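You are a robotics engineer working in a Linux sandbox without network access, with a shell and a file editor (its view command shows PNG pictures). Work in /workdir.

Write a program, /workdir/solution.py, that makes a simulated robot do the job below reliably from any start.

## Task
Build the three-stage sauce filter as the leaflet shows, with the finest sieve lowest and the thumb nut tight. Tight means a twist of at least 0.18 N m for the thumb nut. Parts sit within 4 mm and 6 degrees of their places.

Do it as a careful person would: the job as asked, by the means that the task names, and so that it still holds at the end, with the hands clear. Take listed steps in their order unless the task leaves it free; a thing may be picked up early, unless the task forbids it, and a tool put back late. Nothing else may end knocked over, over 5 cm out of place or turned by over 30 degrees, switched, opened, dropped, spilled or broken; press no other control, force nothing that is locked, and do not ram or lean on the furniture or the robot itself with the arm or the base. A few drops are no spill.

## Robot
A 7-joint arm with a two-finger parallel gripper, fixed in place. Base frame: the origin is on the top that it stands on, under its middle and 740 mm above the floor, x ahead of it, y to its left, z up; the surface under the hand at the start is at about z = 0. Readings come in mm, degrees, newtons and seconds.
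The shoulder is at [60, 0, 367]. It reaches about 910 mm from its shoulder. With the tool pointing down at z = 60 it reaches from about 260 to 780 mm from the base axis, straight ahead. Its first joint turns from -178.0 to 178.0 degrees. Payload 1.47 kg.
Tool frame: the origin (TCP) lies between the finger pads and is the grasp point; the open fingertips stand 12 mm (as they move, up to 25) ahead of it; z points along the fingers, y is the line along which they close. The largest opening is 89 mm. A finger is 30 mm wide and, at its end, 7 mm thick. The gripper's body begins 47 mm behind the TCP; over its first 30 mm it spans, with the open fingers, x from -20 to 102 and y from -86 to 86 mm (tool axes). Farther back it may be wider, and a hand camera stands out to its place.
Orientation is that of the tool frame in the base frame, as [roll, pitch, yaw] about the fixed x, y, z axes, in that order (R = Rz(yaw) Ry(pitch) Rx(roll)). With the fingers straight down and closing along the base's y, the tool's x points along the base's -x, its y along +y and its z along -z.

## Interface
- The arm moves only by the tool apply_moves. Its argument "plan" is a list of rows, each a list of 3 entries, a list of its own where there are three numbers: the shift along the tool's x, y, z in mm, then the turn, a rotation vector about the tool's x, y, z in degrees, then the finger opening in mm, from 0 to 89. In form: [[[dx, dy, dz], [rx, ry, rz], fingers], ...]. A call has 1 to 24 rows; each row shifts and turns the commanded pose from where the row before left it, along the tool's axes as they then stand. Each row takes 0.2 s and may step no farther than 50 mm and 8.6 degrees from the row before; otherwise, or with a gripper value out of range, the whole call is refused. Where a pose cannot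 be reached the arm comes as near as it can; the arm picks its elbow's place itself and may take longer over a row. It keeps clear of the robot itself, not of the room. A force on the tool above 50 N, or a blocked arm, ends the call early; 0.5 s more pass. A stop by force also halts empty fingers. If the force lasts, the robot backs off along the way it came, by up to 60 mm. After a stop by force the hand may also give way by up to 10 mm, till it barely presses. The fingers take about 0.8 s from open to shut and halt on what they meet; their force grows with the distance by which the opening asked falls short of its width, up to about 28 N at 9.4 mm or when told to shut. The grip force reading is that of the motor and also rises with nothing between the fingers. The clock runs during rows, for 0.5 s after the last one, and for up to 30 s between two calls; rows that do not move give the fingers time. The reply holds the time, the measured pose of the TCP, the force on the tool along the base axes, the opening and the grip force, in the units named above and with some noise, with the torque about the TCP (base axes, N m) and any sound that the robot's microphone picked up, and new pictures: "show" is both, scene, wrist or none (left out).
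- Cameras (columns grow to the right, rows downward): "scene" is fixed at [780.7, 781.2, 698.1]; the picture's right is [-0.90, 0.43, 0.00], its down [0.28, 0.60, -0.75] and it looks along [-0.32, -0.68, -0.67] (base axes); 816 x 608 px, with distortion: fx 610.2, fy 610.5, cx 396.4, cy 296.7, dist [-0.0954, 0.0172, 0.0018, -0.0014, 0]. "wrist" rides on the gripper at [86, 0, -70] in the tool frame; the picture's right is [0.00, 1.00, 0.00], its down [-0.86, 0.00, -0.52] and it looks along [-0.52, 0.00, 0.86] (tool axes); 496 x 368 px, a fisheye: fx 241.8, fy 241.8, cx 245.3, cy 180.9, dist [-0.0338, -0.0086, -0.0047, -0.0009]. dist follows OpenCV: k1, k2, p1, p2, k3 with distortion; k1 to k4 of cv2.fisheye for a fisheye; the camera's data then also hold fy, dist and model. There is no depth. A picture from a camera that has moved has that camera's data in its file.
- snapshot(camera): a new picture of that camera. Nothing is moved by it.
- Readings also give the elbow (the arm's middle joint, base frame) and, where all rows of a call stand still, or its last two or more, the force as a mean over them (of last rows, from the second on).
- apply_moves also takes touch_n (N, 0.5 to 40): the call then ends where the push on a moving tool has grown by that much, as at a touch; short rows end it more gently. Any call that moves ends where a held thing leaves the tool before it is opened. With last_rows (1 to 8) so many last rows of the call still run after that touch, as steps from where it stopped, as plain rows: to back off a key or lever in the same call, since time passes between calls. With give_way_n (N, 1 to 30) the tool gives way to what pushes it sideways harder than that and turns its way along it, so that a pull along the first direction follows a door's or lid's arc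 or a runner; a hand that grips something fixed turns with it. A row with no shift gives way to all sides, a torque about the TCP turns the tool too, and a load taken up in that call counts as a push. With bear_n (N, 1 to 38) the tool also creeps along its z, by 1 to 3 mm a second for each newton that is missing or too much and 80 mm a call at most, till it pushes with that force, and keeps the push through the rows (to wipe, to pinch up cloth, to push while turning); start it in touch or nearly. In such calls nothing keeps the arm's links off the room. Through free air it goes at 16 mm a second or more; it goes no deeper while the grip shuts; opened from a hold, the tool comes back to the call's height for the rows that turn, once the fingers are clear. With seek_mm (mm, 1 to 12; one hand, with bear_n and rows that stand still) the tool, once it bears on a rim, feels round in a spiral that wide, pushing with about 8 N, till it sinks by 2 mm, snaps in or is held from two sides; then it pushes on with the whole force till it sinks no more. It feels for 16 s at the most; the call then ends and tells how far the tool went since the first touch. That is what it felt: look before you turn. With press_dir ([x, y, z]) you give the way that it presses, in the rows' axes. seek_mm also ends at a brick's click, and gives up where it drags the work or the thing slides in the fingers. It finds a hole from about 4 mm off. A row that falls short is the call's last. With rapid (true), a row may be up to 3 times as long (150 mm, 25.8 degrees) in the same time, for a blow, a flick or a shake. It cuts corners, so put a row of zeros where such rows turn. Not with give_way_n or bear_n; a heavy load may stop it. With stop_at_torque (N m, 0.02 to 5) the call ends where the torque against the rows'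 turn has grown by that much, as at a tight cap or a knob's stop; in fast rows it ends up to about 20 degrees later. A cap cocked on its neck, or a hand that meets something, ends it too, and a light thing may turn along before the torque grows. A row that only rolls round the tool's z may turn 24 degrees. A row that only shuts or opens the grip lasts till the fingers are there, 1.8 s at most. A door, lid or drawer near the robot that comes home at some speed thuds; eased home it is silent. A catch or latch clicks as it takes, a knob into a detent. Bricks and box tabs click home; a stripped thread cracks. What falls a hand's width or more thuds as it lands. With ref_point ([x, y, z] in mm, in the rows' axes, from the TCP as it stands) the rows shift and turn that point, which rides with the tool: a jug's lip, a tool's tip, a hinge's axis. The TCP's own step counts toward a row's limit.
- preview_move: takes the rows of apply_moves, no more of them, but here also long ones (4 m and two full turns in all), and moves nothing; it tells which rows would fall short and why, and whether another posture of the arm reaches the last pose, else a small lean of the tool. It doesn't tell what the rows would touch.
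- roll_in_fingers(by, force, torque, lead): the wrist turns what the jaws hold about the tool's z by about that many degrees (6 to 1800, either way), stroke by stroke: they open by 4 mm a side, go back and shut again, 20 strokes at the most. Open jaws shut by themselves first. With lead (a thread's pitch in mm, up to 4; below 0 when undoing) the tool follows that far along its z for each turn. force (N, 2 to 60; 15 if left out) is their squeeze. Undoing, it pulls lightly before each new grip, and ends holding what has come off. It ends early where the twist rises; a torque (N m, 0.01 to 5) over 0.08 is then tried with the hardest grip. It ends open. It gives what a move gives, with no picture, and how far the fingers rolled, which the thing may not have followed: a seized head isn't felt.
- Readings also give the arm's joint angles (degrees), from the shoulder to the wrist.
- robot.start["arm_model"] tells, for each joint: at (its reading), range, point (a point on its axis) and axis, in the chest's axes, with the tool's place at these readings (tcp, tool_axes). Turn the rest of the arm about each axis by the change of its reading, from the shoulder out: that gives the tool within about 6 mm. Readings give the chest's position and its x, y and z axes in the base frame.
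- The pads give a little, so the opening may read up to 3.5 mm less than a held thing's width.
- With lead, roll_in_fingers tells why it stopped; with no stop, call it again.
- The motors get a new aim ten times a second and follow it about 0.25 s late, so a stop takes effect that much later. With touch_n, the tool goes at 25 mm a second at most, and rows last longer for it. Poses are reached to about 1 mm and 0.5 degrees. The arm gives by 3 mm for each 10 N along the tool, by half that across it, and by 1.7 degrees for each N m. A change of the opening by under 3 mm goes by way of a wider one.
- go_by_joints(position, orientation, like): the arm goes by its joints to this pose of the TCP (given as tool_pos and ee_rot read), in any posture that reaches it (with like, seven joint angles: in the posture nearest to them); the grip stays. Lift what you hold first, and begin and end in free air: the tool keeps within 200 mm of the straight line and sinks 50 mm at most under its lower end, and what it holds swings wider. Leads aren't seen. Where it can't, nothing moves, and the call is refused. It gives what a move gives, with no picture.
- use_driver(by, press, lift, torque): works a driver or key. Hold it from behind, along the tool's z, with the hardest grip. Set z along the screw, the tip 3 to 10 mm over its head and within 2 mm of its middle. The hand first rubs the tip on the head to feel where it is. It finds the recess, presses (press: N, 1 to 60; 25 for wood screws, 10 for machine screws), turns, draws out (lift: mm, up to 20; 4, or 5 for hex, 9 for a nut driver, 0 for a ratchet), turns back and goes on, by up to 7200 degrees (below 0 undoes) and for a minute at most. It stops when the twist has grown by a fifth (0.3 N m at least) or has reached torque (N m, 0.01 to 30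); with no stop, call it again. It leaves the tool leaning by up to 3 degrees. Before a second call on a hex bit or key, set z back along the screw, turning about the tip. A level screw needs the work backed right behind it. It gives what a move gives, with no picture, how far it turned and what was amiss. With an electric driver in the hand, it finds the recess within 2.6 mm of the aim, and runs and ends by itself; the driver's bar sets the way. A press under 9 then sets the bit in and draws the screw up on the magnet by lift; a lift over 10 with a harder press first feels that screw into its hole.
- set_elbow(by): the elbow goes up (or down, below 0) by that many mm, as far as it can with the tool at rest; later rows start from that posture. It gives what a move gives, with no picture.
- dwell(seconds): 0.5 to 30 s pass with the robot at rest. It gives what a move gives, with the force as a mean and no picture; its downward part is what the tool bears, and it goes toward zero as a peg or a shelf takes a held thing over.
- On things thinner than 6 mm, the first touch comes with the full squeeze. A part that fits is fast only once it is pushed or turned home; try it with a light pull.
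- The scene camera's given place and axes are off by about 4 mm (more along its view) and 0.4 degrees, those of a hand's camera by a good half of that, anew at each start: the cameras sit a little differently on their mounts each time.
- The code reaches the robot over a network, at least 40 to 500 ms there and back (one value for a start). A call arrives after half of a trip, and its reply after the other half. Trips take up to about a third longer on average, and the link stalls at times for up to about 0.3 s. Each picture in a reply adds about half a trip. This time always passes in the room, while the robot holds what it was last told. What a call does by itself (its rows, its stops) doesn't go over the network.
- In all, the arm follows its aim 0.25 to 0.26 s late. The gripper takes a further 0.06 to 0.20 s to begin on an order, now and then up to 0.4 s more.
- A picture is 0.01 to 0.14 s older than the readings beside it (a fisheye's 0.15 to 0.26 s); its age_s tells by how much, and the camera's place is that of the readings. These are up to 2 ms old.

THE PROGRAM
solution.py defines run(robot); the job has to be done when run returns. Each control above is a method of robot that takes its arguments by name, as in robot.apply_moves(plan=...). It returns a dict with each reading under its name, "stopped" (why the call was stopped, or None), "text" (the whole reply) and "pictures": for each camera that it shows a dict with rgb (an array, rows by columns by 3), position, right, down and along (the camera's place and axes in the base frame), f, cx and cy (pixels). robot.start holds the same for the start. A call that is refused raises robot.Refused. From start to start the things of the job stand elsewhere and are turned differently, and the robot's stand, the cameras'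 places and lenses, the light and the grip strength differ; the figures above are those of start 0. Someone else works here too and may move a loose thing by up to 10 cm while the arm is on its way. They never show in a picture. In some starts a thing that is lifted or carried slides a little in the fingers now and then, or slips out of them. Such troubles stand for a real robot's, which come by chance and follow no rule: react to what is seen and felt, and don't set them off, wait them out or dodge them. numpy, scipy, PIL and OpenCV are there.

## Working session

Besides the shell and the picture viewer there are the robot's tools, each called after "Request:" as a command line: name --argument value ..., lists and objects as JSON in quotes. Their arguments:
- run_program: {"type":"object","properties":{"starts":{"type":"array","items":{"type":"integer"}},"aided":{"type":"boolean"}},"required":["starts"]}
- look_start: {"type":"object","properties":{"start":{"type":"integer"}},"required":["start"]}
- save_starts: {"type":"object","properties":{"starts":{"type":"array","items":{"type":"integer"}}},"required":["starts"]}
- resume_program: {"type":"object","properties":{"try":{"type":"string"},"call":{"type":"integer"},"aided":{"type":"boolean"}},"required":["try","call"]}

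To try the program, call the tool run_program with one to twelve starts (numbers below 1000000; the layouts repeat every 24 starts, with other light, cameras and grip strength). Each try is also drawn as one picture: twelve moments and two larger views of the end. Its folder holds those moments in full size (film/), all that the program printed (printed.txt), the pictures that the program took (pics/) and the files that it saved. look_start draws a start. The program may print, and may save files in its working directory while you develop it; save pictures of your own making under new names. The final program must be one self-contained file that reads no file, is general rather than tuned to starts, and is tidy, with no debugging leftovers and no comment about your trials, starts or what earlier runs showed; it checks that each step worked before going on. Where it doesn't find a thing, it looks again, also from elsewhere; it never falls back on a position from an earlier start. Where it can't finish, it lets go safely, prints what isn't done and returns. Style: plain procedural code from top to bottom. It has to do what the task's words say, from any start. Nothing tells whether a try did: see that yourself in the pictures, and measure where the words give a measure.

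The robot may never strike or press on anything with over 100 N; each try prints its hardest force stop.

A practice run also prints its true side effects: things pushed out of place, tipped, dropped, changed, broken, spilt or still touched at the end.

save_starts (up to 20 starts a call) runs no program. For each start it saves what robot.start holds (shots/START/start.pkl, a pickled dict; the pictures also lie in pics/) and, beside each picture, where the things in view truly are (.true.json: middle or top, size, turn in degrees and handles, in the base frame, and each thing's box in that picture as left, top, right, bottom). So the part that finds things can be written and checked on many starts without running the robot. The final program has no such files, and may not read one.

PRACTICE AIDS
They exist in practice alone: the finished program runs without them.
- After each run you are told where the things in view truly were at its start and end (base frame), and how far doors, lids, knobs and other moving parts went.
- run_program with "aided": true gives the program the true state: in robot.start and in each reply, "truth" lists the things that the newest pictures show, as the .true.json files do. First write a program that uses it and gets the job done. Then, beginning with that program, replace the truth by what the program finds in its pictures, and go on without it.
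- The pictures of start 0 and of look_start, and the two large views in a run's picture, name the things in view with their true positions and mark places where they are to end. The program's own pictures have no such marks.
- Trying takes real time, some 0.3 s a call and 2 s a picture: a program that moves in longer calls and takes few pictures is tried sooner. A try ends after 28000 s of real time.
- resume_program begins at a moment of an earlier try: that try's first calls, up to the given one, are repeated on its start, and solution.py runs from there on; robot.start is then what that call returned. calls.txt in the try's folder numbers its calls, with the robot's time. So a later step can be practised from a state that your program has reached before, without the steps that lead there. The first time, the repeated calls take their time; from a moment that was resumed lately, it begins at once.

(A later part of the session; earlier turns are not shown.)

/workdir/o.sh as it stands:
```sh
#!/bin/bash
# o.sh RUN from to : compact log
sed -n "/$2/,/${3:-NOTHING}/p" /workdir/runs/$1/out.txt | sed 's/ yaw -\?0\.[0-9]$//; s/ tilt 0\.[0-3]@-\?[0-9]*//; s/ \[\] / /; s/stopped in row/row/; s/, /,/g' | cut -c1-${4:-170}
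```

```bash
cd /workdir && cat src/g_plan.py src/h_move.py
```

```text
# ---------------------------------------------------------------- planning

# Each part's mate, where it ends along the mate's x axis, its height in the end, and how far it goes in.
JOINT = {
    "jar": ("stand", SEAT, 13, 4), "sleeve": ("stand", 0, 13, 116), "arm": ("stand", 0, 95, 34), "nut": ("arm", 0, 121, 8),
    "funnel": ("arm", SEAT, 69, 34), "blue": ("funnel", 0, 114, 7), "yellow": ("blue", 0, 132, 7),
    "red": ("yellow", 0, 150, 7), "cup": ("red", 0, 167.6, 7), "plate": ("cup", 0, 175.5, 35), "lid": ("cup", 0, 203.3, 7),
}

# Each part's width in the fingers, the height of the fingertips on it, how much higher they go when the hand leans,
# and how far the hand may lean as it fits the part.
GRIP = {
    "jar": (54, 20, 4, 60), "sleeve": (26.4, 52, 0, 60), "arm": (26, 9.5, 8, 40), "nut": (33, 6, 12, 0),
    "funnel": (58, 37, 12, 40), "blue": (58, 9.5, 8, 40), "yellow": (58, 9.5, 8, 40), "red": (58, 9.5, 8, 40),
    "cup": (58, 16, 4, 60), "plate": (13, 13, 0, 10), "lid": (20, 12.5, 14, 30),
}

# For a part that is taken from the side or from below: its greatest width, the height at which it has that,
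# and the tilt at which it is put down on its way to being upright.
BELLY = {
    "jar": (54, 28, 90), "sleeve": (26.4, 41, 90), "arm": (26, 15, 0), "nut": (33, 16.5, 90), "funnel": (58, 43, 90),
    "blue": (58, 15.5, 90), "yellow": (58, 15.5, 90), "red": (58, 15.5, 90), "cup": (58, 25, 90),
    "plate": (49.5, 1.2, 40), "lid": (60, 8, 70),
}
HOVER = 90.0
hand = {"opening": 89.0, "part": None}


def skin_points(boxes, step):
    """Points all over some boxes."""
    points = []
    for box in boxes:
        axes = [np.linspace(low, high, int(np.ceil((high - low) / step)) + 1) for low, high in box.T]
        grid = np.stack(np.meshgrid(*axes), -1).reshape(-1, 3)
        points.append(grid[box_gap(box, grid) > -0.01])
    return np.vstack(points)


PALM_POINTS = skin_points(PALM, 20)
SIZE = {name: np.linalg.norm(form["points"], axis=1).max() for name, form in FORM.items()}


@lru_cache(64)
def hand_points(opening):
    return np.vstack([skin_points(pads(opening), 7.5), skin_points(fingers(opening)[2:], 14), PALM_POINTS])


def room(points, skip=()):
    """The least distance of points from the table, the robot's base and all things but some; 40 at the most."""
    points = points.reshape(-1, 3)
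    low, high = points.min(0), points.max(0)
    least = min(40, low[2] + 1, fixture_gap(points[::7]).min() - 5)
    if np.linalg.norm(np.clip([0, 40], low[:2], high[:2]) - [0, 40]) < 270:
        least = min(least, robot_gap(points).min() - 3)
    for name, T in world.items():
        reach = SIZE[name] + least + 5
        if least > 0 and name not in skip and np.linalg.norm(np.clip(T[:3, 3], low, high) - T[:3, 3]) < reach:
            offsets = points - T[:3, 3]
            near = points[np.einsum("ij,ij->i", offsets, offsets) < reach ** 2]
            bore = -drum_gap(26, 9, 99, carry(inverse(T), near)) if name == "cup" else -np.inf
            least = min(least, np.maximum(gap(name, T, near), bore).min(initial=least))
    return least


def hand_room(poses, opening, skip):
    """The least distance of the hand, in some poses, from all things but some. The thin post is looked at on its own."""
    least = room(np.array([carry(T, hand_points(opening)) for T in poses]), skip)
    if "stand" in world:
        post = np.vstack([carry(inverse(T) @ world["stand"], np.outer(np.linspace(20, 122, 18), UP)) for T in poses])
        least = min(least, *(box_gap(box, post).min() - 7 for box in fingers(opening) + PALM))
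    return least


def link_room(joints):
    """The least distance of the arm's links from the table and all that is round it."""
    links = forward(joints)[1].reshape(-1, 3)
    near = [gap(name, T, links).min() for name, T in world.items()
            if np.linalg.norm(links - T[:3, 3], axis=1).min() < SIZE[name] + 100]
    return min(links[:, 2].min(), fixture_gap(links).min(), *near) - 52


def posture(T, near, weight=1 / 150):
    """The best joint angles for a pose and their cost; None and infinity if it is out of reach."""
    q = postures(T)
    if not len(q):
        return None, np.inf
    cost = strain(q) + (((q - near) * weight) ** 2).sum(1)
    return q[cost.argmin()], cost.min()


def landing(T, rise, near):
    """Joint angles from which the tool comes down to a pose by a rise, and their cost."""
    low, cost = posture(T, near, 1 / 200)
    if low is None:
        return None, np.inf
    high, more = posture(shifted(T, rise), low, 1 / 60)
    return high, (cost + more) / 2


def width(name, grip):
    """How wide a part is where a grip has it."""
    return (GRIP if grip[2, 2] < -0.42 else BELLY)[name][0]


def hold(name, azimuth, lean, higher, deeper):
    """The tool's pose in a part's axes for one way of holding it. A leaning hand may reach past the part's axis."""
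    R = turn(UP, azimuth) @ DOWNWARD @ turn([0, 1, 0], lean)
    if abs(lean) <= 60:
        _, height, extra, _ = GRIP[name]
        tip = (height + higher + extra * abs(np.sin(np.radians(lean)))) * UP + deeper * R[:, 2] * [1, 1, 0]
    else:
        tip = BELLY[name][1] * UP + higher * R[:, 0] + deeper * R[:, 2]
    return frame(R, tip - fingertip(width(name, R)) * R[:, 2])


def depths(lean):
    """The choices for how high and how deep the fingers take a part, each with its cost."""
    if abs(lean) > 60:
        return [(higher, deeper, abs(higher) / 8 + (9 - deeper) / 5) for higher in (0, 6, -6, 11, -11) for deeper in (9, 4, 0)]
    shallow = 2 * np.sin(np.radians(lean)) ** 2
    return [(0, 0, shallow), (3, 0, shallow + 1)] + ([(0, 8, 0)] if lean else [])


def way_in(T):
    """The direction, nearest to straight up, in which the open fingers pass a part."""
    return unit(UP - T[2, 1] * T[:3, 1])


def cramped(distance, least):
    return np.inf if distance < least else 6 / (distance - least + 1) - 6 / (41 - least)


def gape(name, grip):
    """The opening with which the fingers leave a part."""
    return width(name, grip) + (6 if name == "plate" else 10)


def approach(name, pose, grip):
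    """What it costs to bring the open fingers down to a grip on a part, and how far to open them for it."""
    T, shut, best = pose @ grip, width(name, grip), (np.inf, None)
    for opening, least, cost in ((shut + 20, 2.5, 0), (shut + 8, 0.5, 5)):
        if cost < best[0]:
            way = [shifted(T, rise * way_in(T)) for rise in (0, 15, 35, 60, HOVER)]
            clear = min(hand_room(way, opening, [name]), hand_room([T], shut, [name]))
            best = min(best, (cost + cramped(clear, least), opening), key=lambda one: one[0])
    return best


def place_cost(name, pose, grip, rise, near):
    """What it costs to bring a held part down to a pose; also gives the joint angles to start from."""
    joints, cost = landing(pose @ grip, rise * UP, near)
    if joints is None or link_room(joints) < 15:
        return np.inf, None
    way = [shifted(pose @ grip, z * UP) for z in np.linspace(0, max(rise, 60), 4)]
    return cost + cramped(hand_room(way, gape(name, grip), [name, "cup"] if name == "plate" else [name]), 1.5), joints


def best_place(name, grip, goal, rise, near):
    """The best way to turn a held part about the upright at a goal: cost, the part's pose, joint angles.
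    A part that is laid on its side is to point so that the hand can stand it up afterwards."""
    turns = [0] if name == "arm" and rise > 40 else range(0, 360, 15)
    options, best = [], (np.inf, None, None)
    for T in (moved(goal, np.r_[0, 0, 0, 0, 0, a], carry(goal, centre(name))) for a in turns):
        again = frame(turn(UP, bearing(-T[:3, 2])) @ DOWNWARD @ turn([0, 1, 0], 55), T[:3, 3])
        later = landing(again, HOVER * UP, near)[1] if T[2, 2] < 0.1 else 0
        options.append((landing(T @ grip, rise * UP, near)[1] + later, later, T))
    for least, later, T in sorted(options, key=lambda one: one[0]):
        if least >= best[0]:
            break
        cost, joints = place_cost(name, T, grip, rise, near)
        best = min(best, (cost + later, T, joints), key=lambda one: one[0])
    return best


def upright(name, T):
    """A round part's pose, turned so that its y axis is level."""
    if name == "arm" or abs(T[2, 2]) > 0.9999:
        return T
    y = unit(np.cross(UP, T[:3, 2]))
    return frame(np.array([np.cross(y, T[:3, 2]), y, T[:3, 2]]).T, T[:3, 3])


def seat(name):
    """Where a part belongs, going by its mate's pose."""
    mate, offset, height, depth = JOINT[name]
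    mouth = carry(world[mate], [offset, 0, height + depth - world[mate][2, 3]])
    return frame(turn(UP, bearing(world["stand"][:3, 0])), [mouth[0], mouth[1], height])


def free_spot(name, tried=()):
    """A place on the table or a board, in easy reach and clear of everything, where a part can rest for a while."""
    size = np.linalg.norm(FORM[name]["points"] - centre(name), axis=1).max()
    places = carry(world["stand"], spots(np.array([50.0, 0, 0]), (190, 380), 15)).reshape(-1, 3)
    edge, places[:, 2] = board_gap(places), floor_under(places)
    clear = np.min([gap(other, T, places + z * UP) for other, T in world.items() for z in (10, 40, 110)
                    if other != name and "board" not in other], 0) - size
    from_stack = np.linalg.norm(places - carry(world["stand"], [50, 0, 0]), axis=1)
    reach = np.linalg.norm(places - arm["shoulder"] * [1, 1, 0], axis=1)
    score = np.minimum(clear, 70) + np.minimum(clear - 12, 0) * 10 + np.minimum(from_stack, 190) / 3 - abs(reach - 450) / 4
    score -= 100 * ((edge > -size - 5) & (edge < size + 25)) + np.linalg.norm(places - world[name][:3, 3], axis=1) / 25
    for place in tried:
        score -= 200 * (np.linalg.norm(places - place, axis=1) < 100)
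    if "leaflet" in world:
        score += np.minimum(gap("leaflet", world["leaflet"], places + 150 * UP), 220) / 5
    return places[score.argmax()]


def best_rest(name, grip, spot, tilt, near):
    """The best way to put a held part down on a spot, tilted so far toward where the hand would be upright."""
    R = turn(np.cross(UP, grip[:3, 2]), tilt)
    return best_place(name, grip, resting(name, R, centre(name), spot + (6 if tilt else 0) * UP), 40, near)


def best_pick(name, spot, tilt, most_lean, near, banned):
    """The best way to take a part so that it can be put on a spot with a tilt or, with no spot, be fitted.
    Gives the cost, the part's pose, the tool's pose in the part's axes and the joint angles above it."""
    poses = [upright(name, world[name])]
    if name == "sleeve":
        poses.append(poses[0] @ frame(turn([0, 1, 0], 180), [0, 0, 82]))
    options = []
    for T in poses:
        for azimuth in range(0, 360, 90 if name == "arm" else 15):
            for lean in range(-most_lean, most_lean + 1, 10):
                tool = T @ hold(name, azimuth, lean, 0, 0)
                if tool[2, 2] < -0.35 and not any(np.abs(tool - old)[:3, :3].max() < 0.15 for old in banned):
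                    joints, cost = landing(tool, HOVER * way_in(tool), near)
                    cost += ((abs(lean) - tilt) / 25) ** 2 + (angle(tool[:3, 2], -UP) / 35) ** 2 * (tilt > 0)
                    options += [(cost + more, T, (azimuth, lean, *depth), joints) for *depth, more in depths(lean)]
    best, places = (np.inf, None, None, None), {}
    for cost, T, way, joints in sorted(options, key=lambda one: one[0]):
        if cost + min(places.values(), default=0) * 0.5 >= best[0] or cost > 25:
            break
        grip = hold(name, *way)
        cost += approach(name, T, grip)[0]
        if cost < best[0]:
            key = way if name == "arm" else way[1:]
            if key not in places:
                places[key] = (best_place(name, grip, seat(name), JOINT[name][3] + 25, near) if spot is None else
                               best_rest(name, grip, spot, tilt, near))[0]
            cost += places[key] + cramped(link_room(joints), 12)
            best = min(best, (cost, T, grip, joints), key=lambda one: one[0])
    return best


def choose_pick(name, to_fit, near, banned):
    """The best way to take a part, and whether it can be fitted as it is then held.
    If not, it is to be stood up somewhere else first, or at the least laid on its side there."""
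    best, direct = (np.inf, None, None, None), False
    if to_fit:
        best, direct = best_pick(name, None, 0, GRIP[name][3], near, banned), True
    lying = world[name][2, 2] < 0.7
    for tilt, most_lean, detour in [(0, 60, 8)] + ([(BELLY[name][2], 150, 24)] if lying else []):
        if best[0] > detour + 3:
            cost, *plan = best_pick(name, free_spot(name), tilt, most_lean, near, banned)
            if cost + detour < best[0]:
                best, direct = (cost + detour, *plan), False
    return best, direct


def awkward_parts(near):
    """The parts that lie on the stand, or that will be hard to get at once the filter grows beside them."""
    now, names = dict(world), []
    for name in ORDER:
        if name in now:
            on_stand = gap("stand", now["stand"], carry(now[name], FORM[name]["points"])).min() < 8
            names += [name] if on_stand or choose_pick(name, True, near, [])[0][0] > 20 else []
        world[name] = seat(name)
    world.clear()
    world.update(now)
    return names


def posture_room(joints):
    """The least distance of the arm, the hand and what it holds from everything else."""
    T, name = forward(joints)[0][0], hand["part"]
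    least = min(link_room(joints), hand_room([T], hand["reply"]["opening"], [name]))
    return min(least, room(carry(T @ inverse(hand["grip"]), FORM[name]["points"][::4]), [name])) if name else least


def leg_room(a, b, ends):
    """By how much a way that goes straight in the joints is clear. Less room is asked for near the ends of the route."""
    q = np.linspace(a, b, int(np.abs(b - a)[:6].max() / 4 + abs(b - a)[6] / 15) + 3)
    poses = forward(q)[0]
    tcp = poses[:, :3, 3]
    stray = np.linalg.norm(tcp - np.linspace(tcp[0], tcp[-1], len(q)), axis=1).max()
    if tcp[:, 2].min() < min(tcp[0, 2], tcp[-1, 2]) - 40 or stray > 170:
        return -np.inf
    least = np.inf
    for joints, T in zip(q[1:], poses[1:]):
        wanted = min(25, *(clear - 3 + 0.15 * np.linalg.norm(T[:3, 3] - place) for place, clear in ends))
        least = min(least, posture_room(joints) - wanted)
        if least < -25:
            return -np.inf
    return least


def stopovers(q):
    """Postures near a given one, with the hand lifted, drawn toward the robot or turned more upright."""
    T = forward(q)[0][0]
    out = (T[:3, 3] - arm["shoulder"]) * [1, 1, 0]
    reach, found = np.linalg.norm(out), []
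    for R in (T[:3, :3], swing(T[:3, 2], unit(T[:3, 2] - 2 * UP)) @ T[:3, :3]):
        for height in (190, 260, 330, 400):
            for most in (900, 560, 400):
                place = arm["shoulder"] * [1, 1, 0] + unit(out) * np.clip(reach, 270, most) + max(height, T[2, 3]) * UP
                joints, cost = posture(frame(R, place), q, 1 / 45)
                if cost < 14 and all(np.abs(joints - other).max() > 4 for other in found + [q]):
                    found.append(joints)
    return found


def route(start, end):
    """The shortest row of postures that takes the arm to another one clear of everything, or else the clearest."""
    ends = [(forward(q)[0][0, :3, 3], posture_room(q)) for q in (start, end)]
    if leg_room(start, end, ends) >= 0:
        return [end]
    early, halfway, late = (stopovers(start + share * (end - start)) for share in (0, 0.5, 1))
    ways = [[]] + [[q] for q in early + halfway + late] + [[a, b] for a in early for b in halfway + late]
    ways += [[a, b] for a in halfway for b in late] + [[a, b, c] for a in early[::2] for b in halfway[::2] for c in late[::2]]
    ways.sort(key=lambda via: np.linalg.norm(np.diff([start, *via, end], axis=0)[:, :6], axis=1).sum() + 15 * len(via))
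    legs, best = {}, (-np.inf, None)
    for via in ways:
        least = np.inf
        for a, b in zip([start, *via], [*via, end]):
            if least > best[0] and (id(a), id(b)) not in legs:
                legs[id(a), id(b)] = leg_room(a, b, ends)
            least = min(least, legs.get((id(a), id(b)), -np.inf))
        best = max(best, (least, [*via, end]), key=lambda one: one[0])
        if best[0] >= 0 or len(legs) > 300:
            break
    say("route", "", best[0], None)
    return best[1]


# ---------------------------------------------------------------- moving

class Slipped(Exception):
    """The part has left the fingers."""


def take_note(reply, aim):
    """Keeps the newest readings and the commanded pose; tells whether a move got to its end."""
    arrived = not reply["stopped"] and not any("out of reach" in key for key in reply)
    hand["reply"], hand["aim"] = reply, aim if arrived else pose_of(reply)
    name = hand["part"]
    if name:
        world[name] = pose_of(reply) @ inverse(hand["grip"])
        if "left the tool" in (reply["stopped"] or "") or reply["opening"] < width(name, hand["grip"]) - 7:
            hand["part"] = None
            raise Slipped
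    return arrived


def tool():
    return pose_of(hand["reply"])


def joints_now():
    return np.array(hand["reply"]["joint angles"], float)


def follow(robot, poses, **options):
    """Sends the tool through a row of poses."""
    for k in range(0, len(poses), 24):
        way = [hand["aim"]] + poses[k:k + 24]
        steps = [inverse(a) @ b for a, b in zip(way, way[1:])]
        rows = [[step[:3, 3].round(3).tolist(), rotvec(step[:3, :3]).round(3).tolist(), hand["opening"]] for step in steps]
        if not take_note(robot.apply_moves(plan=rows, **options), way[-1]):
            return False
    return True


def line(start, goal, step):
    """Poses along the straight way from one pose to another."""
    shift, spin = goal[:3, 3] - start[:3, 3], rotvec(start[:3, :3].T @ goal[:3, :3])
    n = int(np.ceil(max(np.linalg.norm(shift) / step, np.linalg.norm(spin) / 6, 1)))
    return [frame(start[:3, :3] @ turn(spin, np.linalg.norm(spin) * k / n), start[:3, 3] + shift * k / n)
            for k in range(1, n + 1)]


def slide(robot, goal, step=30, **options):
    return follow(robot, line(hand["aim"], goal, step), **options)


def set_fingers(robot, opening):
    hand["opening"] = float(opening)
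    follow(robot, [hand["aim"]])


def look(robot, goal=None, show="wrist"):
    """Goes straight to a pose if one is given, comes to rest and gives the cameras' views."""
    if goal is None or not follow(robot, line(hand["aim"], goal, 10) + [goal] * 2, show=show, touch_n=5):
        follow(robot, [hand["aim"]], show=show)
    return [wrist_view(hand["reply"])] + ([scene_view(hand["reply"])] if show == "both" else [])


def swing_to(robot, joints):
    """Takes the arm straight to a posture; where the robot finds no way by its joints, the tool is led there."""
    T = forward(joints)[0][0]
    angles = Rotation.from_matrix(T[:3, :3]).as_euler("xyz", degrees=True)
    try:
        return take_note(robot.go_by_joints(position=T[:3, 3].tolist(), orientation=angles.tolist(),
                                            like=joints.tolist()), T)
    except robot.Refused:
        way = forward(np.linspace(joints_now(), joints, int(np.abs(joints - joints_now()).max() / 3) + 2))[0]
        return follow(robot, [pose for a, b in zip([hand["aim"], *way[1:]], way[1:]) for pose in line(a, b, 40)])


def travel(robot, joints):
    """Takes the arm to a posture, over and round whatever is in between; tells whether it got there."""
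    way = route(joints_now(), joints)
    return way is not None and all(swing_to(robot, q) for q in way)


def rise_to(robot, height):
    """Lifts the tool straight up to a height."""
    return hand["aim"][2, 3] >= height or slide(robot, shifted(hand["aim"], (height - hand["aim"][2, 3]) * UP))


def press(robot, force, poses, **options):
    """Goes through a row of poses while pushing straight down with a force."""
    follow(robot, poses, bear_n=force, press_dir=(-hand["aim"][2, :3]).tolist(), **options)
    hand["aim"] = tool()
```

```bash
cd /workdir && cat src/i_survey.py
```

```text
# ---------------------------------------------------------------- looking over the table

fitted = []


class Stuck(Exception):
    """The job can't go on."""


def view_from_above(robot, place, away, height, show="wrist"):
    """Looks down on a place from a height, with the camera on the side that a direction points to."""
    out = (place - arm["shoulder"]) * [1, 1, 0]
    position = arm["shoulder"] * [1, 1, 0] + unit(out) * np.clip(np.linalg.norm(out), 300, 600) + height * UP
    joints, _ = posture(frame(turn(UP, bearing(away)) @ DOWNWARD, position), joints_now())
    if joints is not None:
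        travel(robot, joints)
    return look(robot, show=show)


def strip():
    """The part of the table that the things lie on."""
    return world["stand"] @ frame(p=[50, 0, 0]), (300, 500)


def far_side():
    """The direction across the strip that points away from the robot."""
    across = world["stand"][:3, 0]
    return across * np.sign(across @ (strip()[0][:3, 3] - arm["shoulder"]))


def remount(views, mount):
    views[0]["camera"]["mount"] = mount
    for view in views:
        view["T"] = view["told"] @ mount


def find(name, views, area, least=SEEN):
    """Looks for a thing and notes where it is; tells whether it was found."""
    if name == "leaflet":
        sides = [strip()[0] @ frame(turn(UP, a)) @ frame(p=[190, 0, 0]) for a in (0, 180)]
        q, T = search_flat(name, views, sides, 170)
    elif "board" in name:
        q, T = search_flat(name, views, [strip()[0] @ frame(p=[0, 240 if "left" in name else -240, 0])], 70)
    else:
        q, T = search(name, views, area)
    say("find", name, q, T)
    if q > least:
        world[name] = T
    return q > least


def tune_cameras(views, scene):
    """Corrects both cameras' mounts by the things found so far."""
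    names = [name for name in world if name in ORDER + ["stand"]]
    things = [[FORM[name], world[name], [5, 5, 2, 3, 3, 3] if name in ORDER else [5, 5, 0.3, 0.01, 0.01, 2]]
              for name in names]
    remount(views, calibrate(views, things + [[FINGER_EDGES, None, [1e-3] * 6]], [3, 3, 3, 0.2, 0.2, 0.2], (1.5, 1, 0.7)))
    world.update({name: thing[1] for name, thing in zip(names, things)})
    things = [[FORM[name], world[name], [0.01] * 6] for name in names]
    remount([scene], calibrate([scene], things, [4, 4, 6, 0.4, 0.4, 0.4], (6, 4, 2.5, 1.5, 1, 0.7)))


def survey(robot):
    """Finds the stand, the leaflet, the boards and the parts."""
    first = wrist_view(robot.start)
    eye = scene_view(robot.start)["T"]
    centre = eye[:3, 3] - eye[:3, 2] * eye[2, 3] / eye[2, 2]
    rise_to(robot, 340)
    views = []
    for offset in (0, 40, -40):
        out = turn(UP, offset) @ ((centre - arm["shoulder"]) * [1, 1, 0])
        views += view_from_above(robot, arm["shoulder"] + out, out, 340)
        remount(views + [first], calibrate(views + [first], [[FINGER_EDGES, None, [1e-3] * 6]], [3, 3, 3, 0.2, 0.2, 0.2],
                                           (6, 4, 2.5, 1.5, 1, 0.7)))
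        learn_table(views + [first], centre)
        if find("stand", views, (frame(p=centre), (300, 300)), 0.35):
            break
    else:
        raise Stuck("the stand was not found")
    views, scenes = [], []
    along = np.cross(UP, far_side())
    for offset in np.array([1, 0, -1]) * np.copysign(270, along @ (tool()[:3, 3] - strip()[0][:3, 3])):
        wrist, scene = view_from_above(robot, strip()[0][:3, 3] + offset * along, far_side(), 310, "both")
        views.append(wrist)
        scenes.append(scene)
    scene = max(scenes, key=lambda view: view["free"].mean())
    learn_table(views, strip()[0][:3, 3])
    learn_table([scene], strip()[0][:3, 3])
    find("stand", views, (world["stand"], (200, 200)))
    for name in ("blue", "yellow", "red", "sleeve", "arm", "lid", "plate"):
        find(name, views, strip())
    tune_cameras(views, scene)
    for name in ("leaflet", "left board", "right board"):
        find(name, views + [scene], None, 0.15)
    across = [world[name][:3, 0] for name in ("stand", "leaflet", "left board", "right board") if name in world]
    skew = np.median([(bearing(way) - bearing(far_side()) + 90) % 180 - 90 for way in across])
    table["middle"] = frame(turn(UP, bearing(far_side()) + skew), strip()[0][:3, 3])
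    find("holder", views, strip(), 0.4)
    for name in ("nut", "funnel", "cup", "jar"):
        if find(name, views + [scene], strip()) and name == "funnel":
            world.setdefault("holder", frame(p=world["funnel"][:3, 3] * [1, 1, 0] + 10 * UP))
    for name in ORDER:
        if name in world:
            world[name] = refit(name, world[name], views)[1]
    for name in ORDER:
        if name not in world:
            hunt(robot, name)


def hunt(robot, name):
    """Looks for a part from several sides, first round about where it last was and then all over the table.
    The longer the search, the fainter a find may be. Tells whether there was one."""
    along, place = np.cross(UP, far_side()), strip()[0][:3, 3]
    rounds = [(place - back * far_side(), (250, 0, -250), height, swivel, (strip()[0], size)) for back, height, swivel, size
              in ((0, 310, 0, (300, 500)), (90, 290, 35, (300, 500)), (170, 360, -35, (450, 650)))]
    if name in world:
        place = carry(world.pop(name), centre(name)) * [1, 1, 0]
        rounds.insert(0, (place, (80, -80), 270, 0, (frame(p=place), (200, 200))))
    rise_to(robot, 270)
    hand["opening"], best = 89.0, (0.0, None, None)
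    for k, (place, offsets, height, swivel, area) in enumerate(rounds):
        away, side = turn(UP, swivel) @ far_side(), np.copysign(1, along @ (tool()[:3, 3] - place))
        views, scenes = zip(*[view_from_above(robot, place + side * offset * along, away, height, "both") for offset in offsets])
        views += (max(scenes, key=lambda view: sample(view["free"], project(view, spots(place, 200, 15))).mean()),)
        best = max(best, (*search(name, views, area), views), key=lambda one: one[0])
        say("hunt", name, best[0], best[1])
        if best[0] > SEEN - 0.035 * k:
            world[name] = refit(name, *best[1:])[1]
            watch(views, name)
            return True
    return False


def move_filter(shift):
    """Notes that the stand has moved, with all that is on it."""
    for name in ["stand"] + fitted:
        world[name] = shift @ world[name]


def find_stand_again(robot):
    """Looks for the stand round about where it was, from several sides."""
    rise_to(robot, 340)
    for swivel in (0, 70, -70):
        away = turn(UP, swivel) @ far_side()
        views = view_from_above(robot, strip()[0][:3, 3] - 60 * away, away, 340, "both")
        held = {hand["part"]: world[hand["part"]]} if hand["part"] else {}
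        q, T = search_flat("stand", [without(view, held) for view in views], [world["stand"]], 130)
        say("again", "stand", q, T)
        if q > SEEN - 0.05:
            return move_filter(T @ inverse(world["stand"]))
    raise Stuck("the stand is no longer to be seen")


def track(name, views, reach):
    """Brings a loose thing's pose up to date, looking so far round about where it may have moved or turned over.
    Tells whether it shows."""
    q, T = refit(name, world[name], views)
    say("track", name, q, T)
    if q < SEEN + 0.1 or name in fallen or name == "nut":
        if name == "leaflet":
            other_q, other = search_flat(name, views, [world[name]], reach)
        else:
            other_q, other = search(name, views, (frame(p=carry(world[name], middle(name)) * [1, 1, 0]), (reach, reach)))
        say("   search", name, other_q, other)
        if other_q > q + 0.04:
            q, T = max((q, T), refit(name, other, views), key=lambda one: one[0])
    if q > SEEN - 0.04:
        world[name] = T
    return q > SEEN - 0.04


def watch(views, target):
    """Checks that the other loose things in view are still where they were."""
    for name, T in list(world.items()):
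        if name not in [target, "stand", "holder"] + fitted and "board" not in name:
            hidden = screened(name, T, views)
            if in_view(name, T, hidden) > 0.6 and max(quality(name, settle(name, T, [view]), [view]) for view in hidden) < 0.22:
                track(name, views, 130)
```

```bash
cd /workdir && cat src/j_work.py src/y_test.py src/z_log.py
```

```text
# ---------------------------------------------------------------- taking a part

def distance(name, a, b):
    """How far apart two poses of a part are: at its grip (mm) and in its axis (degrees)."""
    point, k = GRIP[name][1] * UP, 0 if name == "arm" else 2
    return np.linalg.norm(carry(a, point) - carry(b, point)), angle(a[:3, k], b[:3, k])


def aligned(name, T, like):
    """A round part's pose, turned about its own axis till it is nearest to another."""
    return T if name == "arm" else frame(swing(like[:3, 2], T[:3, 2]) @ like[:3, :3], T[:3, 3])


def draw_back(robot, rise):
    slide(robot, shifted(hand["aim"], rise * way_in(hand["aim"])))


def let_go(robot, rise=70):
    """Opens the fingers and draws the hand back."""
    name, hand["part"] = hand["part"], None
    set_fingers(robot, gape(name, hand["grip"]))
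    draw_back(robot, rise)


def pick(robot, name, plan, banned):
    """Takes a part as planned, if it is where the plan has it, and lifts it. Grips that fail are banned."""
    _, planned, grip, joints = plan
    world[name] = planned
    if not travel(robot, joints):
        banned.append(planned @ grip)
        draw_back(robot, 50)
        return False
    hand["opening"] = width(name, grip) + 20.0
    views = look(robot, show="both")
    if not track(name, views[:1], 35) and not track(name, views, 35):
        misses.append(carry(planned, centre(name)))
        hunt(robot, name)
        return False
    watch(views, name)
    apart, turned = distance(name, planned, world[name])
    pose = aligned(name, world[name], planned)
    T, opening = pose @ grip, approach(name, pose, grip)[1]
    if apart > 25 or turned > 8 or opening is None:
        return False
    close = look(robot, shifted(T, 40 * way_in(T)))
    q, pose = refit(name, world[name], close)
    say("close", name, q, pose)
    if q < SEEN - 0.1 or distance(name, pose, world[name])[0] > 8:
        world[name] = pose if q > SEEN else world[name]
        banned.append(T)
        draw_back(robot, 50)
        return False
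    pose = world[name] = aligned(name, refit(name, pose, close + views[:1])[1], planned)
    T, hand["opening"] = pose @ grip, float(opening)
    above = shifted(T, 35 * way_in(T))
    follow(robot, line(hand["aim"], above, 5) + line(above, T, 4), touch_n=4)
    if np.linalg.norm((T - tool())[:3, 3]) > 3:
        say("blocked", name, 0, inverse(T) @ tool())
        banned.append(T)
        draw_back(robot, 70)
        return False
    set_fingers(robot, 0)
    held = inverse(tool()) @ pose
    held[1, 3] -= carry(held, carry(grip, 15 * UP) * UP)[1]
    hand["part"], hand["grip"] = name, inverse(held)
    say("shut", name, hand["reply"]["opening"], held)
    if abs(hand["reply"]["opening"] - width(name, grip) + 0.5) > 3:
        banned.append(T)
        misses.append(carry(pose, centre(name)))
        let_go(robot, HOVER)
        hunt(robot, name)
        return False
    misses.clear()
    off, clear = shifted(T, 10 * UP), shifted(T, max(HOVER, JOINT[name][3] + 10) * UP)
    follow(robot, line(hand["aim"], off, 5) + line(off, clear, 20))
    return True


def take(robot, name, to_fit):
    """Gets a part into the fingers; tells whether it can be fitted as it is held."""
    banned = []
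    for attempt in range(12):
        if name not in world and not hunt(robot, name):
            raise Stuck(f"the {name} was not found")
        plan, direct = choose_pick(name, to_fit, joints_now(), banned)
        say("plan" if direct else "aside", name, plan[0], plan[1])
        if np.isinf(plan[0]):
            banned.clear()
            hunt(robot, name)
        elif pick(robot, name, plan, banned):
            return direct
    raise Stuck(f"the {name} could not be taken")


def measure_grip(view):
    """Finds how the part sits in the fingers; it may have slid down in them or, after a knock, have tilted."""
    name, held = hand["part"], inverse(hand["grip"])
    views = [dict(nearby(view), T=inverse(view["tool"]) @ view["T"])]
    down = -view["tool"][2, :3] * [1, 0, 1]
    sideways = 0.3 if name == "nut" else 0.8
    guesses = [(0, 0, [sideways, 0.5, 0.3, 0.2, 0.2, 0.3], 0.05)]
    guesses += [(slid, 0, [sideways / 2, 0.5, 1, 0.2, 0.2, 0.3], 0) for slid in (3, 5.5, 8, 11, 14)]
    if name != "nut":
        guesses += [(slid, tilt, [2, 0.5, 2, 0.2, 5, 0.3], -0.14) for slid in (0, 6) for tilt in (-20, -7, 7, 20)]
    best = (0, 0, held)
    for slid, tilt, slack, bonus in guesses:
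        if best[0] < 0.8 + bonus:
            guess = moved(held, np.r_[slid * down, 0, tilt, 0], fingertip(width(name, hand["grip"])) * UP)
            T = fit(FORM[name], guess, views, slack, (4, 2.5, 1.5, 1.0, 0.7))
            q = quality(name, T, views)
            aside = np.linalg.norm(np.cross(carry(T, centre(name)) - carry(held, centre(name)), down))
            best = max(best, (q + bonus - 0.025 * min(aside, 3), q, T), key=lambda one: one[0])
    say("grip", name, best[1], inverse(held) @ best[2])
    if best[1] > SEEN - 0.1:
        hand["grip"] = inverse(best[2])
    world[name] = view["tool"] @ inverse(hand["grip"])


def over(goal, turned, height):
    """The tool's pose that has the held part at a height over its goal."""
    return shifted(frame(turned, goal[:3, 3]) @ hand["grip"], height * UP)


def put_aside(robot, name):
    """Puts the held part down on a free spot: upright if the grip allows, or else on its side."""
    tried, tilt = [], 0 if hand["grip"][2, 2] < -0.42 else BELLY[name][2]
    for _ in range(4):
        tried.append(free_spot(name, tried))
        _, goal, joints = best_rest(name, hand["grip"], tried[-1], tilt, joints_now())
        if joints is not None and travel(robot, joints):
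            measure_grip(look(robot)[0])
            slide(robot, over(goal, goal[:3, :3], 14))
            slide(robot, over(goal, goal[:3, :3], -14), 1.5, touch_n=2)
            say("put", name, 0, world[name])
            let_go(robot)
            if tilt or name == "funnel":
                fallen.add(name)
                hunt(robot, name)
            return
    raise Stuck(f"there is nowhere to put the {name}")


# ---------------------------------------------------------------- fitting a part

HOME = 2.8
STACK = ORDER[ORDER.index("funnel"):]


def locate(name, T, views):
    """Fits a level thing of known height to the views, from a pose that may be some millimetres off."""
    views = screened(name, T, views)
    guesses = [T, sweep(name, T, views, 21, 3)[1]]
    poses = [fit(FORM[name], guess, views, [3, 3, 0.01, 0.01, 0.01, 3], (4, 2.5, 1.5, 1.0, 0.7)) for guess in guesses]
    return max(((quality(name, T, views), T) for T in poses), key=lambda one: one[0])


def measure_mate(name, views):
    """Finds the part's mate anew; tells whether it shows."""
    mate = JOINT[name][0]
    q, T = locate(mate, world[mate], views)
    say("mate", mate, q, T)
    if q > 0.2:
        move_filter(T @ inverse(world[mate]))
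    return q > 0.2


def still_to_go(name):
    return world[name][2, 3] - JOINT[name][2]


def lower(robot, name, first=()):
    """Lowers the held part, after some first poses, till it meets something; tells whether it did."""
    top = first[-1] if first else hand["aim"]
    way = still_to_go(name) + top[2, 3] - hand["aim"][2, 3] + 5
    touched = not follow(robot, [*first, *line(top, shifted(top, -way * UP), 1.5 if way < 20 else 3)], touch_n=3)
    say("pushed", name, still_to_go(name), inverse(seat(name)) @ world[name])
    return touched


def feel_in(robot, name):
    """Feels for the way in where the held part bears on a rim, and lowers it on."""
    for _ in range(2):
        before = still_to_go(name)
        if before > HOME:
            press(robot, 8, [hand["aim"]] * 2, seek_mm=4)
            say("sought", name, still_to_go(name), inverse(seat(name)) @ world[name])
        if not HOME < still_to_go(name) < before - 1.5:
            break
        lower(robot, name)


def centre_on_ring(robot, name):
    """Eases the held part, within its play, toward the ring's axis, so that the stack grows straight."""
    off = (seat("funnel") - world[name])[:3, 3] * [1, 1, 0]
    if np.linalg.norm(off) > 0.6:
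        slide(robot, shifted(hand["aim"], unit(off) * min(np.linalg.norm(off), 1.5)), 0.8)
        say("eased", name, np.linalg.norm(off), inverse(seat("funnel")) @ world[name])


def catch_thread(robot, attempt):
    """Turns the nut on the stud, on a later attempt after feeling for it; tells by a light pull whether it has caught."""
    if attempt:
        press(robot, 5, [hand["aim"]] * 2, seek_mm=3)
    say("sought", "nut", still_to_go("nut"), inverse(seat("nut")) @ world["nut"])
    turned = moved(hand["aim"], np.r_[0, 0, 0, 0, 0, -min(138, 165 - joints_now()[6])], world["nut"][:3, 3])
    press(robot, 3, line(hand["aim"], turned, 30))
    seated = hand["aim"]
    follow(robot, [shifted(seated, 3.5 * UP)] * 4)
    pull = -hand["reply"].get("mean force", hand["reply"]["contact_force"])[2]
    say("pull", "nut", pull, inverse(seat("nut")) @ world["nut"])
    slide(robot, shifted(seated, UP))
    return pull > 1.5


def tighten(robot):
    """Screws the nut down; tells whether the twist rose as it should."""
    hand["part"] = None
    set_fingers(robot, gape("nut", hand["grip"]))
    R = swing(tool()[:3, 2], -UP) @ tool()[:3, :3]
    axis = frame(R, world["nut"][:3, 3] + (GRIP["nut"][1] + fingertip(GRIP["nut"][0])) * UP)
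    slide(robot, axis @ inverse(tool()) @ hand["aim"])
    tight = False
    for _ in range(5):
        reply = robot.roll_in_fingers(by=1800, force=15, torque=0.26, lead=1.25)
        take_note(reply, pose_of(reply))
        say("rolled", "nut", reply["fingers rolled"], tool())
        tight = "torque asked" in (reply["stopped"] or "")
        if tight:
            break
    hand["opening"] = reply["opening"]
    draw_back(robot, 70)
    return tight


def push_home(robot, name, turned, views, attempt):
    """Lowers the held part into its mate; tells whether it got all the way, or for the nut onto the thread."""
    depth = JOINT[name][3]
    views = look(robot, over(seat(name), seat(name)[:3, :3] if name == "arm" else turned, depth + 8)) + views
    measure_grip(views[0])
    measure_mate(name, views)
    top = over(seat(name), seat(name)[:3, :3] if name == "arm" else turned, depth + 3)
    if not lower(robot, name, line(hand["aim"], top @ inverse(tool()) @ hand["aim"], 2.5)):
        return False
    if name == "nut":
        return still_to_go(name) > 3 and catch_thread(robot, attempt)
    if attempt or name in ("sleeve", "arm"):
        feel_in(robot, name)
    home = -4 < still_to_go(name) <= HOME
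    if home and name in STACK:
        centre_on_ring(robot, name)
    return home


def fit_part(robot, name):
    """Takes the held part to its place and fits it, still holding it; tells whether that worked."""
    rise, stand_checked = JOINT[name][3] + 25, False
    for attempt in range(4):
        near = np.r_[joints_now()[:6], -70] if name == "nut" else joints_now()
        _, T, joints = best_place(name, hand["grip"], seat(name), rise, near)
        if joints is None or not travel(robot, joints):
            return False
        views = look(robot)
        measure_grip(views[0])
        if not measure_mate(name, views) and not stand_checked:
            find_stand_again(robot)
            stand_checked = True
        elif push_home(robot, name, T[:3, :3], views, attempt):
            return True
        else:
            slide(robot, shifted(hand["aim"], (rise - still_to_go(name)) * UP), 10)
    return False


def sits(name, views):
    """Whether the views show a part level in its place; if so, notes just where."""
    q, level = locate(name, seat(name), views)
    hidden = screened(name, level, views)
    free = fit(FORM[name], level, hidden, [3, 3, 3, 3, 3, 3], (4, 2.5, 1.5, 1.0, 0.7))
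    say("level", name, q, inverse(seat(name)) @ level)
    say("free", name, quality(name, free, hidden), inverse(seat(name)) @ free)
    askew = abs(free[2, 3] - level[2, 3]) > 4 or angle(free[:3, 2], UP) > 5
    if name == "plate":
        if q < 0.1:
            return False
    elif q < SEEN + 0.02 - 0.06 * len(views) or askew and quality(name, free, hidden) > q + 0.06:
        return False
    world[name] = level
    measured = (name == "plate" or JOINT[name][0] not in STACK) and measure_mate(name, views)
    return distance(name, level, seat(name))[0] < (4 if measured else 12)


def perched(name, views):
    """The likeliest pose for a part that has come to rest askew on its mate."""
    views, pivot = screened(name, seat(name), views), carry(seat(name), centre(name))
    guesses = [moved(seat(name), np.r_[0, 0, 4, tilt * heading(a)], pivot) for tilt in (10, 20, 32) for a in range(0, 360, 45)]
    guesses += [shifted(seat(name), z * UP) for z in range(0, JOINT[name][3] + 4, 4)]
    tries = sorted((sweep(name, T, views, 9, 3) for T in guesses), key=lambda one: -one[0])
    poses = [settle(name, T, views, (4, 2.5, 1.5, 1.0, 0.7)) for _, T in tries[:5]]
    return max(poses, key=lambda T: quality(name, T, views))


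def in_place(robot, name):
    """Looks where a part has got to after it left the fingers; tells whether it sits in its place."""
    hand["opening"] = 89.0
    views, left_at = look(robot), world[name]
    if JOINT[name][0] in ["stand"] + fitted and np.linalg.norm((left_at - seat(name))[:2, 3]) < 60:
        if sits(name, views):
            return True
        rise_to(robot, 300)
        views += view_from_above(robot, seat(name)[:3, 3], turn(UP, 70) @ tool()[:3, 0], 300)
        if sits(name, views):
            return True
        fallen.add(name)
        world[name] = perched(name, views)
        if track(name, views, 35):
            return False
    hunt(robot, name)
    return False


# ---------------------------------------------------------------- the job

def slipped(robot, name):
    print(f"The {name} slipped out of the fingers.")
    fallen.add(name)
    rise_to(robot, max(200, tool()[2, 3] + 60))


def clear_away(robot, name):
    """Moves a part to a free spot, where that can be done."""
    for _ in range(3):
        if name not in world or np.isinf(choose_pick(name, False, joints_now(), [])[0][0]):
            return
        try:
            take(robot, name, False)
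            return put_aside(robot, name)
        except Slipped:
            slipped(robot, name)
            in_place(robot, name)


def build(robot, name):
    """Gets one part into its place."""
    for _ in range(9):
        try:
            if not (take(robot, name, True) and fit_part(robot, name)):
                put_aside(robot, name)
                continue
            if name == "nut":
                done = tighten(robot)
            else:
                let_go(robot)
                done = True
        except Slipped:
            slipped(robot, name)
            done = name != "nut"
        if in_place(robot, name) and done:
            return fitted.append(name)
    raise Stuck(f"the {name} could not be fitted")


def set_down(robot):
    """Lowers what the hand holds till it rests on something, and lets go."""
    try:
        slide(robot, shifted(hand["aim"], -hand["aim"][2, 3] * UP), 4, touch_n=3)
        let_go(robot)
    except Slipped:
        pass


def run(robot):
    learn_arm(robot.start)
    take_note(robot.start, pose_of(robot.start))
    try:
        survey(robot)
        for name in awkward_parts(joints_now()):
            clear_away(robot, name)
        for name in ORDER:
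            build(robot, name)
        print("The filter is built and the thumb nut is tight.")
    except (Stuck, robot.Refused) as trouble:
        print(f"Not done: {trouble}. Still to fit: {', '.join(name for name in ORDER if name not in fitted)}.")
        if hand["part"]:
            set_down(robot)
    rise_to(robot, 340)
_survey=survey
def _drop(robot,name,tilt):
    take(robot,name,False)
    tried=[]
    for _ in range(4):
        tried.append(free_spot(name,tried))
        for h in (60,110,160,200,240):
            R=turn([0,1,0],0); best=(np.inf,None)
            for a in range(0,360,20):
                T=frame(turn(UP,a)@np.diag([1.,-1,-1])@turn([0,1,0],tilt),tried[-1]+h*UP)
                q,c=posture(T,joints_now())
                if q is not None and c<best[0] and posture_room(q)>20: best=(c,q)
            if best[0]<14 and travel(robot,best[1]):
                world[name]=tool()@inverse(hand['grip']); hand['part']=None; set_fingers(robot,89); robot.dwell(seconds=1.5); say('DROP',name,tilt,world[name])
                q,_=posture(frame(swing(tool()[:3,2],-UP)@tool()[:3,:3],tool()[:3,3]*[1,1,0]+260*UP),joints_now())
                if q is not None: travel(robot,q)
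                raise Slipped
    put_aside(robot,name)
def survey(robot):
    _survey(robot)
    rng=np.random.default_rng(int(robot.start['pictures']['scene']['f']*1000))
    names=rng.choice(['jar','jar','sleeve','nut','funnel','funnel','blue','yellow','red','cup','cup','plate','plate','lid','lid','arm'],5,replace=False)
    for name in list(dict.fromkeys(map(str,names)))[:4]:
        try: _drop(robot,name,int(rng.choice([20,40] if name=='arm' else [30,60,90,105,115])))
        except Slipped:
            slipped(robot,name); in_place(robot,name)


# ---- development only: record every call
import pickle as _pickle, time as _time, traceback as _tb, copy as _copy
_run = run
_L = []
def say(tag, name, q, T):
    s = "" if T is None else f"{np.round(T[:3, 3], 1).tolist()} tilt {angle(T[:3, 2], UP):.1f}@{bearing(T[:3, 2]):.0f} yaw {bearing(T[:3, 0]):.1f}"
    print(f"#{len(_L[0].log) - 1} t{hand['reply']['time_s']:.0f} {tag} {name} {q:.2f} {s}")
class _Logged:
    def __init__(self, robot):
        self._r = robot; self.start = robot.start; self.Refused = robot.Refused; self.log = [("start", {}, robot.start, None)]
    def __getattr__(self, name):
        f = getattr(self._r, name)
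        def call(**kw):
            if hand['reply']['time_s'] > 1700: raise RuntimeError('watchdog')
            st = _copy.deepcopy({"world": world, "table": table, "fallen": fallen, "cameras": cameras, "fitted": fitted, "hand": {k: v for k, v in hand.items() if k != "reply"}})
            try: r = f(**kw)
            except self.Refused as e:
                self.log.append((name, kw, {"refused": str(e)}, st)); print("REFUSED", name, e); raise
            self.log.append((name, kw, r, st))
            if r.get("stopped") or "heard" in r or "out of reach" in r["text"]:
                print(f"#{len(self.log) - 1}  !", str(r.get("stopped")).split(";")[0].replace("the force on the tool changed by as much as was asked", "touch"), [(k, v) for k, v in r.items() if "heard" in k or "reach" in k], r.get("contact_force"))
            return r
        return call
import io as _io, builtins as _b
_out = _io.StringIO()
def print(*a): _b.print(*a, file=_out)
def run(robot):
    _L.append(_Logged(robot))
    try: _run(_L[0])
    except Exception: print(_tb.format_exc()[-900:])
    finally:
        _pickle.dump(_L[0].log, open("log.pkl", "wb")); open("out.txt", "w").write(_out.getvalue())
        _b.print("cpu", round(_time.process_time(), 1), "fitted", len(fitted), "|".join(l for l in _out.getvalue().splitlines() if l[:1] not in "#{")[-500:])
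```

```bash
cd /workdir && ./o.sh 016_start96 "find stand" NOTHING 130 | head -260
```

```text
#3 t6 find stand 0.52 [538.0,131.0,0.0] yaw 136.1
#9 t20 find stand 0.55 [538.7,131.5,-0.0] yaw 135.5
#9 t20 find blue 0.60 [272.0,0.5,11.3] tilt 2.2@56
#9 t20 find yellow 0.49 [375.4,67.0,9.2] tilt 1.4@-32
#9 t20 find red 0.66 [255.3,143.6,0.6] tilt 0.5@-165
#9 t20 find sleeve 0.69 [483.2,360.7,0.0]
#9 t20 find arm 0.63 [679.1,288.7,9.3] tilt 0.6@146 yaw 44.5
#9 t20 find lid 0.61 [470.7,13.0,7.3] tilt 16.7@-21
#9 t20 find plate 0.42 [264.6,-107.9,11.6] tilt 0.5@129
#9 t20 find leaflet 0.80 [637.6,45.2,-0.4] yaw -43.4
#9 t20 find left board 0.71 [311.5,-5.9,-0.4] yaw 135.0
#9 t20 find right board 0.70 [654.6,326.7,-0.4] yaw 134.1
#9 t20 find holder 0.17 [556.5,306.5,9.6]
#9 t20 find nut 0.59 [588.0,230.4,9.8] tilt 2.0@65
#9 t20 find funnel 0.43 [556.2,306.1,12.1] tilt 0.9@131
#9 t20 find cup 0.45 [337.8,-160.5,2.1] tilt 1.6@170
#9 t20 find jar 0.50 [684.6,431.6,11.3] tilt 0.6@-22
#9 t20 aside funnel 10.13 [555.7,306.7,12.0]
#11 t52 track funnel 0.58 [555.7,306.5,12.0]
#12 t56 close funnel 0.58 [555.5,306.1,12.0] yaw 1.5
#14 t62 shut funnel 58.10 [-6.3,0.0,59.5] tilt 169.9@-0 yaw -45.4
#15 t64 route  15.00 
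REFUSED go_by_joints it found no way there; nothing moved
#19  ! None [('heard','thud')] [-0.1,-0.2,0.0]
#20  ! None [('heard','thud')] [-0.6,-0.3,0.0]
#20 t71 DROP funnel 115.00 [396.8,249.0,220.1] tilt 105.0@100 yaw 24.4
#20 t71 route  -0.35 
The funnel slipped out of the fingers.
#29 t89 hunt funnel 0.28 [556.7,314.9,8.5] tilt 11.5@-111
#35 t115 hunt funnel 0.28 [556.7,314.9,8.5] tilt 11.5@-111
#35 t115 aside lid 8.78 [470.6,14.0,7.0] tilt 17.6@-20 yaw -19.8
#37 t142 track lid 0.75 [471.4,13.5,6.6] tilt 16.7@-20 yaw -19.6
#38 t146 close lid 0.72 [471.2,13.9,6.1] tilt 16.8@-24 yaw -19.6
#40 t151 shut lid 20.20 [0.9,-0.0,38.0] tilt 179.9@121 yaw -90.0
#41 t153 route  0.39 
#45 t160 DROP lid 90.00 [392.8,267.6,110.6] tilt 90.0@100 yaw 10.2
#45 t160 route  0.00 
The lid slipped out of the fingers.
#53 t177 hunt lid 0.75 [386.6,257.7,12.3] tilt 29.2@135 yaw 3.9
#53 t177 aside plate 10.31 [263.9,-107.0,10.0]
#55 t184 track plate 0.57 [261.6,-106.9,10.0]
#56 t188 close plate 0.54 [261.4,-106.8,10.0]
#58 t193 shut plate 12.70 [8.2,-0.0,35.7] tilt 159.8@180 yaw -46.7
REFUSED go_by_joints it found no way there; nothing moved
#65 t211 DROP plate 90.00 [348.6,-3.1,128.4] tilt 110.3@-60 yaw -131.0
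#65 t211 route  0.45 
The plate slipped out of the fingers.
#74 t230 hunt plate 0.36 [376.7,137.2,8.4] tilt 18.4@48 yaw -2.6
#74 t230 aside red 10.14 [254.9,145.1,0.0]
#76 t243 track red 0.51 [253.6,144.4,0.0]
#77 t247 close red 0.48 [253.1,144.5,0.0]
#79 t252 shut red 57.30 [7.0,-0.0,31.1] tilt 159.8@180
#83 t260 DROP red 30.00 [238.9,184.4,86.2] tilt 50.2@-20 yaw 159.9
The red slipped out of the fingers.
#90 t275 hunt red 0.46 [167.3,208.0,24.6] tilt 174.1@-18
#90 t275 aside red 36.63 [168.0,207.6,24.2] tilt 180.0@1
#92 t312 track red 0.53 [171.5,209.6,26.9] tilt 161.0@-138 yaw -1.8
#92 t312    search red 0.55 [171.2,210.2,27.7] tilt 161.2@-130 yaw -2.2
#92 t312 aside red 37.04 [171.5,209.6,26.9] tilt 161.0@-138 yaw 41.8
#94 t332 track red 0.51 [167.8,207.0,24.2] tilt 180.0@25 yaw 40.8
#94 t332    search red 0.59 [172.8,207.6,27.6] tilt 163.8@177
#94 t332 aside red inf 
#99 t350 hunt red 0.55 [166.5,207.9,24.7] tilt 175.8@-11
#99 t350 aside red 37.12 [167.7,207.4,24.2] tilt 180.0@39
#101 t377 track red 0.54 [171.1,209.9,27.3] tilt 161.4@-127 yaw -1.8
#101 t377    search red 0.54 [171.0,210.3,27.3] tilt 160.7@-124 yaw -2.1
#101 t377 aside red 37.12 [171.1,209.9,27.3] tilt 161.4@-127 yaw 52.8
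#103 t394 track red 0.57 [171.3,212.0,26.2] tilt 156.5@-121 yaw 52.6
#103 t394    search red 0.57 [172.6,208.8,28.2] tilt 164.1@-171
#103 t394 aside red inf 
#108 t415 hunt red 0.56 [166.5,207.9,24.8] tilt 175.7@-19
#108 t415 aside red 37.11 [167.4,207.4,24.2] tilt 180.0@18
#110 t439 track red 0.54 [171.2,210.1,27.7] tilt 161.5@-128 yaw -1.4
#110 t439    search red 0.54 [171.2,210.1,27.8] tilt 161.7@-127 yaw -1.1
#110 t439 aside red 36.51 [171.2,210.1,27.7] tilt 161.5@-128 yaw 51.7
#112 t457 track red 0.51 [167.8,206.7,24.2] tilt 180.0@66 yaw 52.7
#112 t457    search red 0.56 [169.6,212.3,26.8] tilt 158.5@-100
#112 t457 aside red inf 
#117 t479 hunt red 0.50 [167.6,206.5,-2.9] tilt 6.2@48 yaw -1.3
#117 t479 aside red 10.36 [169.3,208.1,-0.0] yaw -2.1
#119 t490 track red 0.46 [169.3,208.5,-0.0] yaw -2.0
#119 t490    search red 0.60 [167.3,206.9,25.0] tilt 179.3@28
#119 t490 aside red 35.75 [166.9,206.5,24.2] tilt 180.0@45
#119 t490 route  4.28 
#122 t509 track red 0.54 [170.3,210.2,27.1] tilt 162.6@-120 yaw -1.1
#122 t509    search red 0.53 [170.1,210.3,27.5] tilt 163.0@-116
#122 t509 aside red 37.29 [170.3,210.2,27.1] tilt 162.6@-120 yaw 60.5
#124 t526 track red 0.55 [168.9,213.1,26.9] tilt 156.6@-94 yaw 60.0
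#124 t526    search red 0.56 [167.6,207.4,27.5] tilt 177.0@24
Not done: the red could not be taken. Still to fit: jar,sleeve,arm,nut,funnel,blue,yellow,red,cup,plate,lid.
```

```bash
cd /workdir && cat rv2.py && python rv2.py 016_start96 92:red 94:red 119:red 122:red && ls runs/016_start96 && ./o.sh 016_start99 "find stand" NOTHING 130 | tail -120
```

```text
# like rv.py, but raw crop beside the overlay
from rv import *
ims=[]
for a in sys.argv[1:]:
    if '_start' in a: L=log(a); continue
    p=(a+'::').split(':'); i=int(p[0]); restore(L,i); v=G['scene_view' if p[2] else 'wrist_view'](L[i][2])
    items=[(G['FORM'][n],G['world'][n]) for n in p[1].split(',')]
    uv=np.vstack([G['edges_in'](dict(v,free=v['free']*0+1),f,T)[1] for f,T in items]); c=(uv.min(0)+uv.max(0))/2; k=np.ptp(uv,axis=0).max()/2+10
    box=tuple(np.maximum(np.r_[c-k,c+k],0).astype(int))
    ims.append(np.vstack([overlay(G,v,[],box=box,s=260,gamma=.5),overlay(G,v,items,box=box,s=260,gamma=.5)]))
save('rv.png',grid(ims,min(6,len(ims))))Traceback (most recent call last):
  File "/workdir/rv2.py", line 7, in <module>
    items=[(G['FORM'][n],G['world'][n]) for n in p[1].split(',')]
                         ~~~~~~~~~~^^^
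KeyError: 'red'
```

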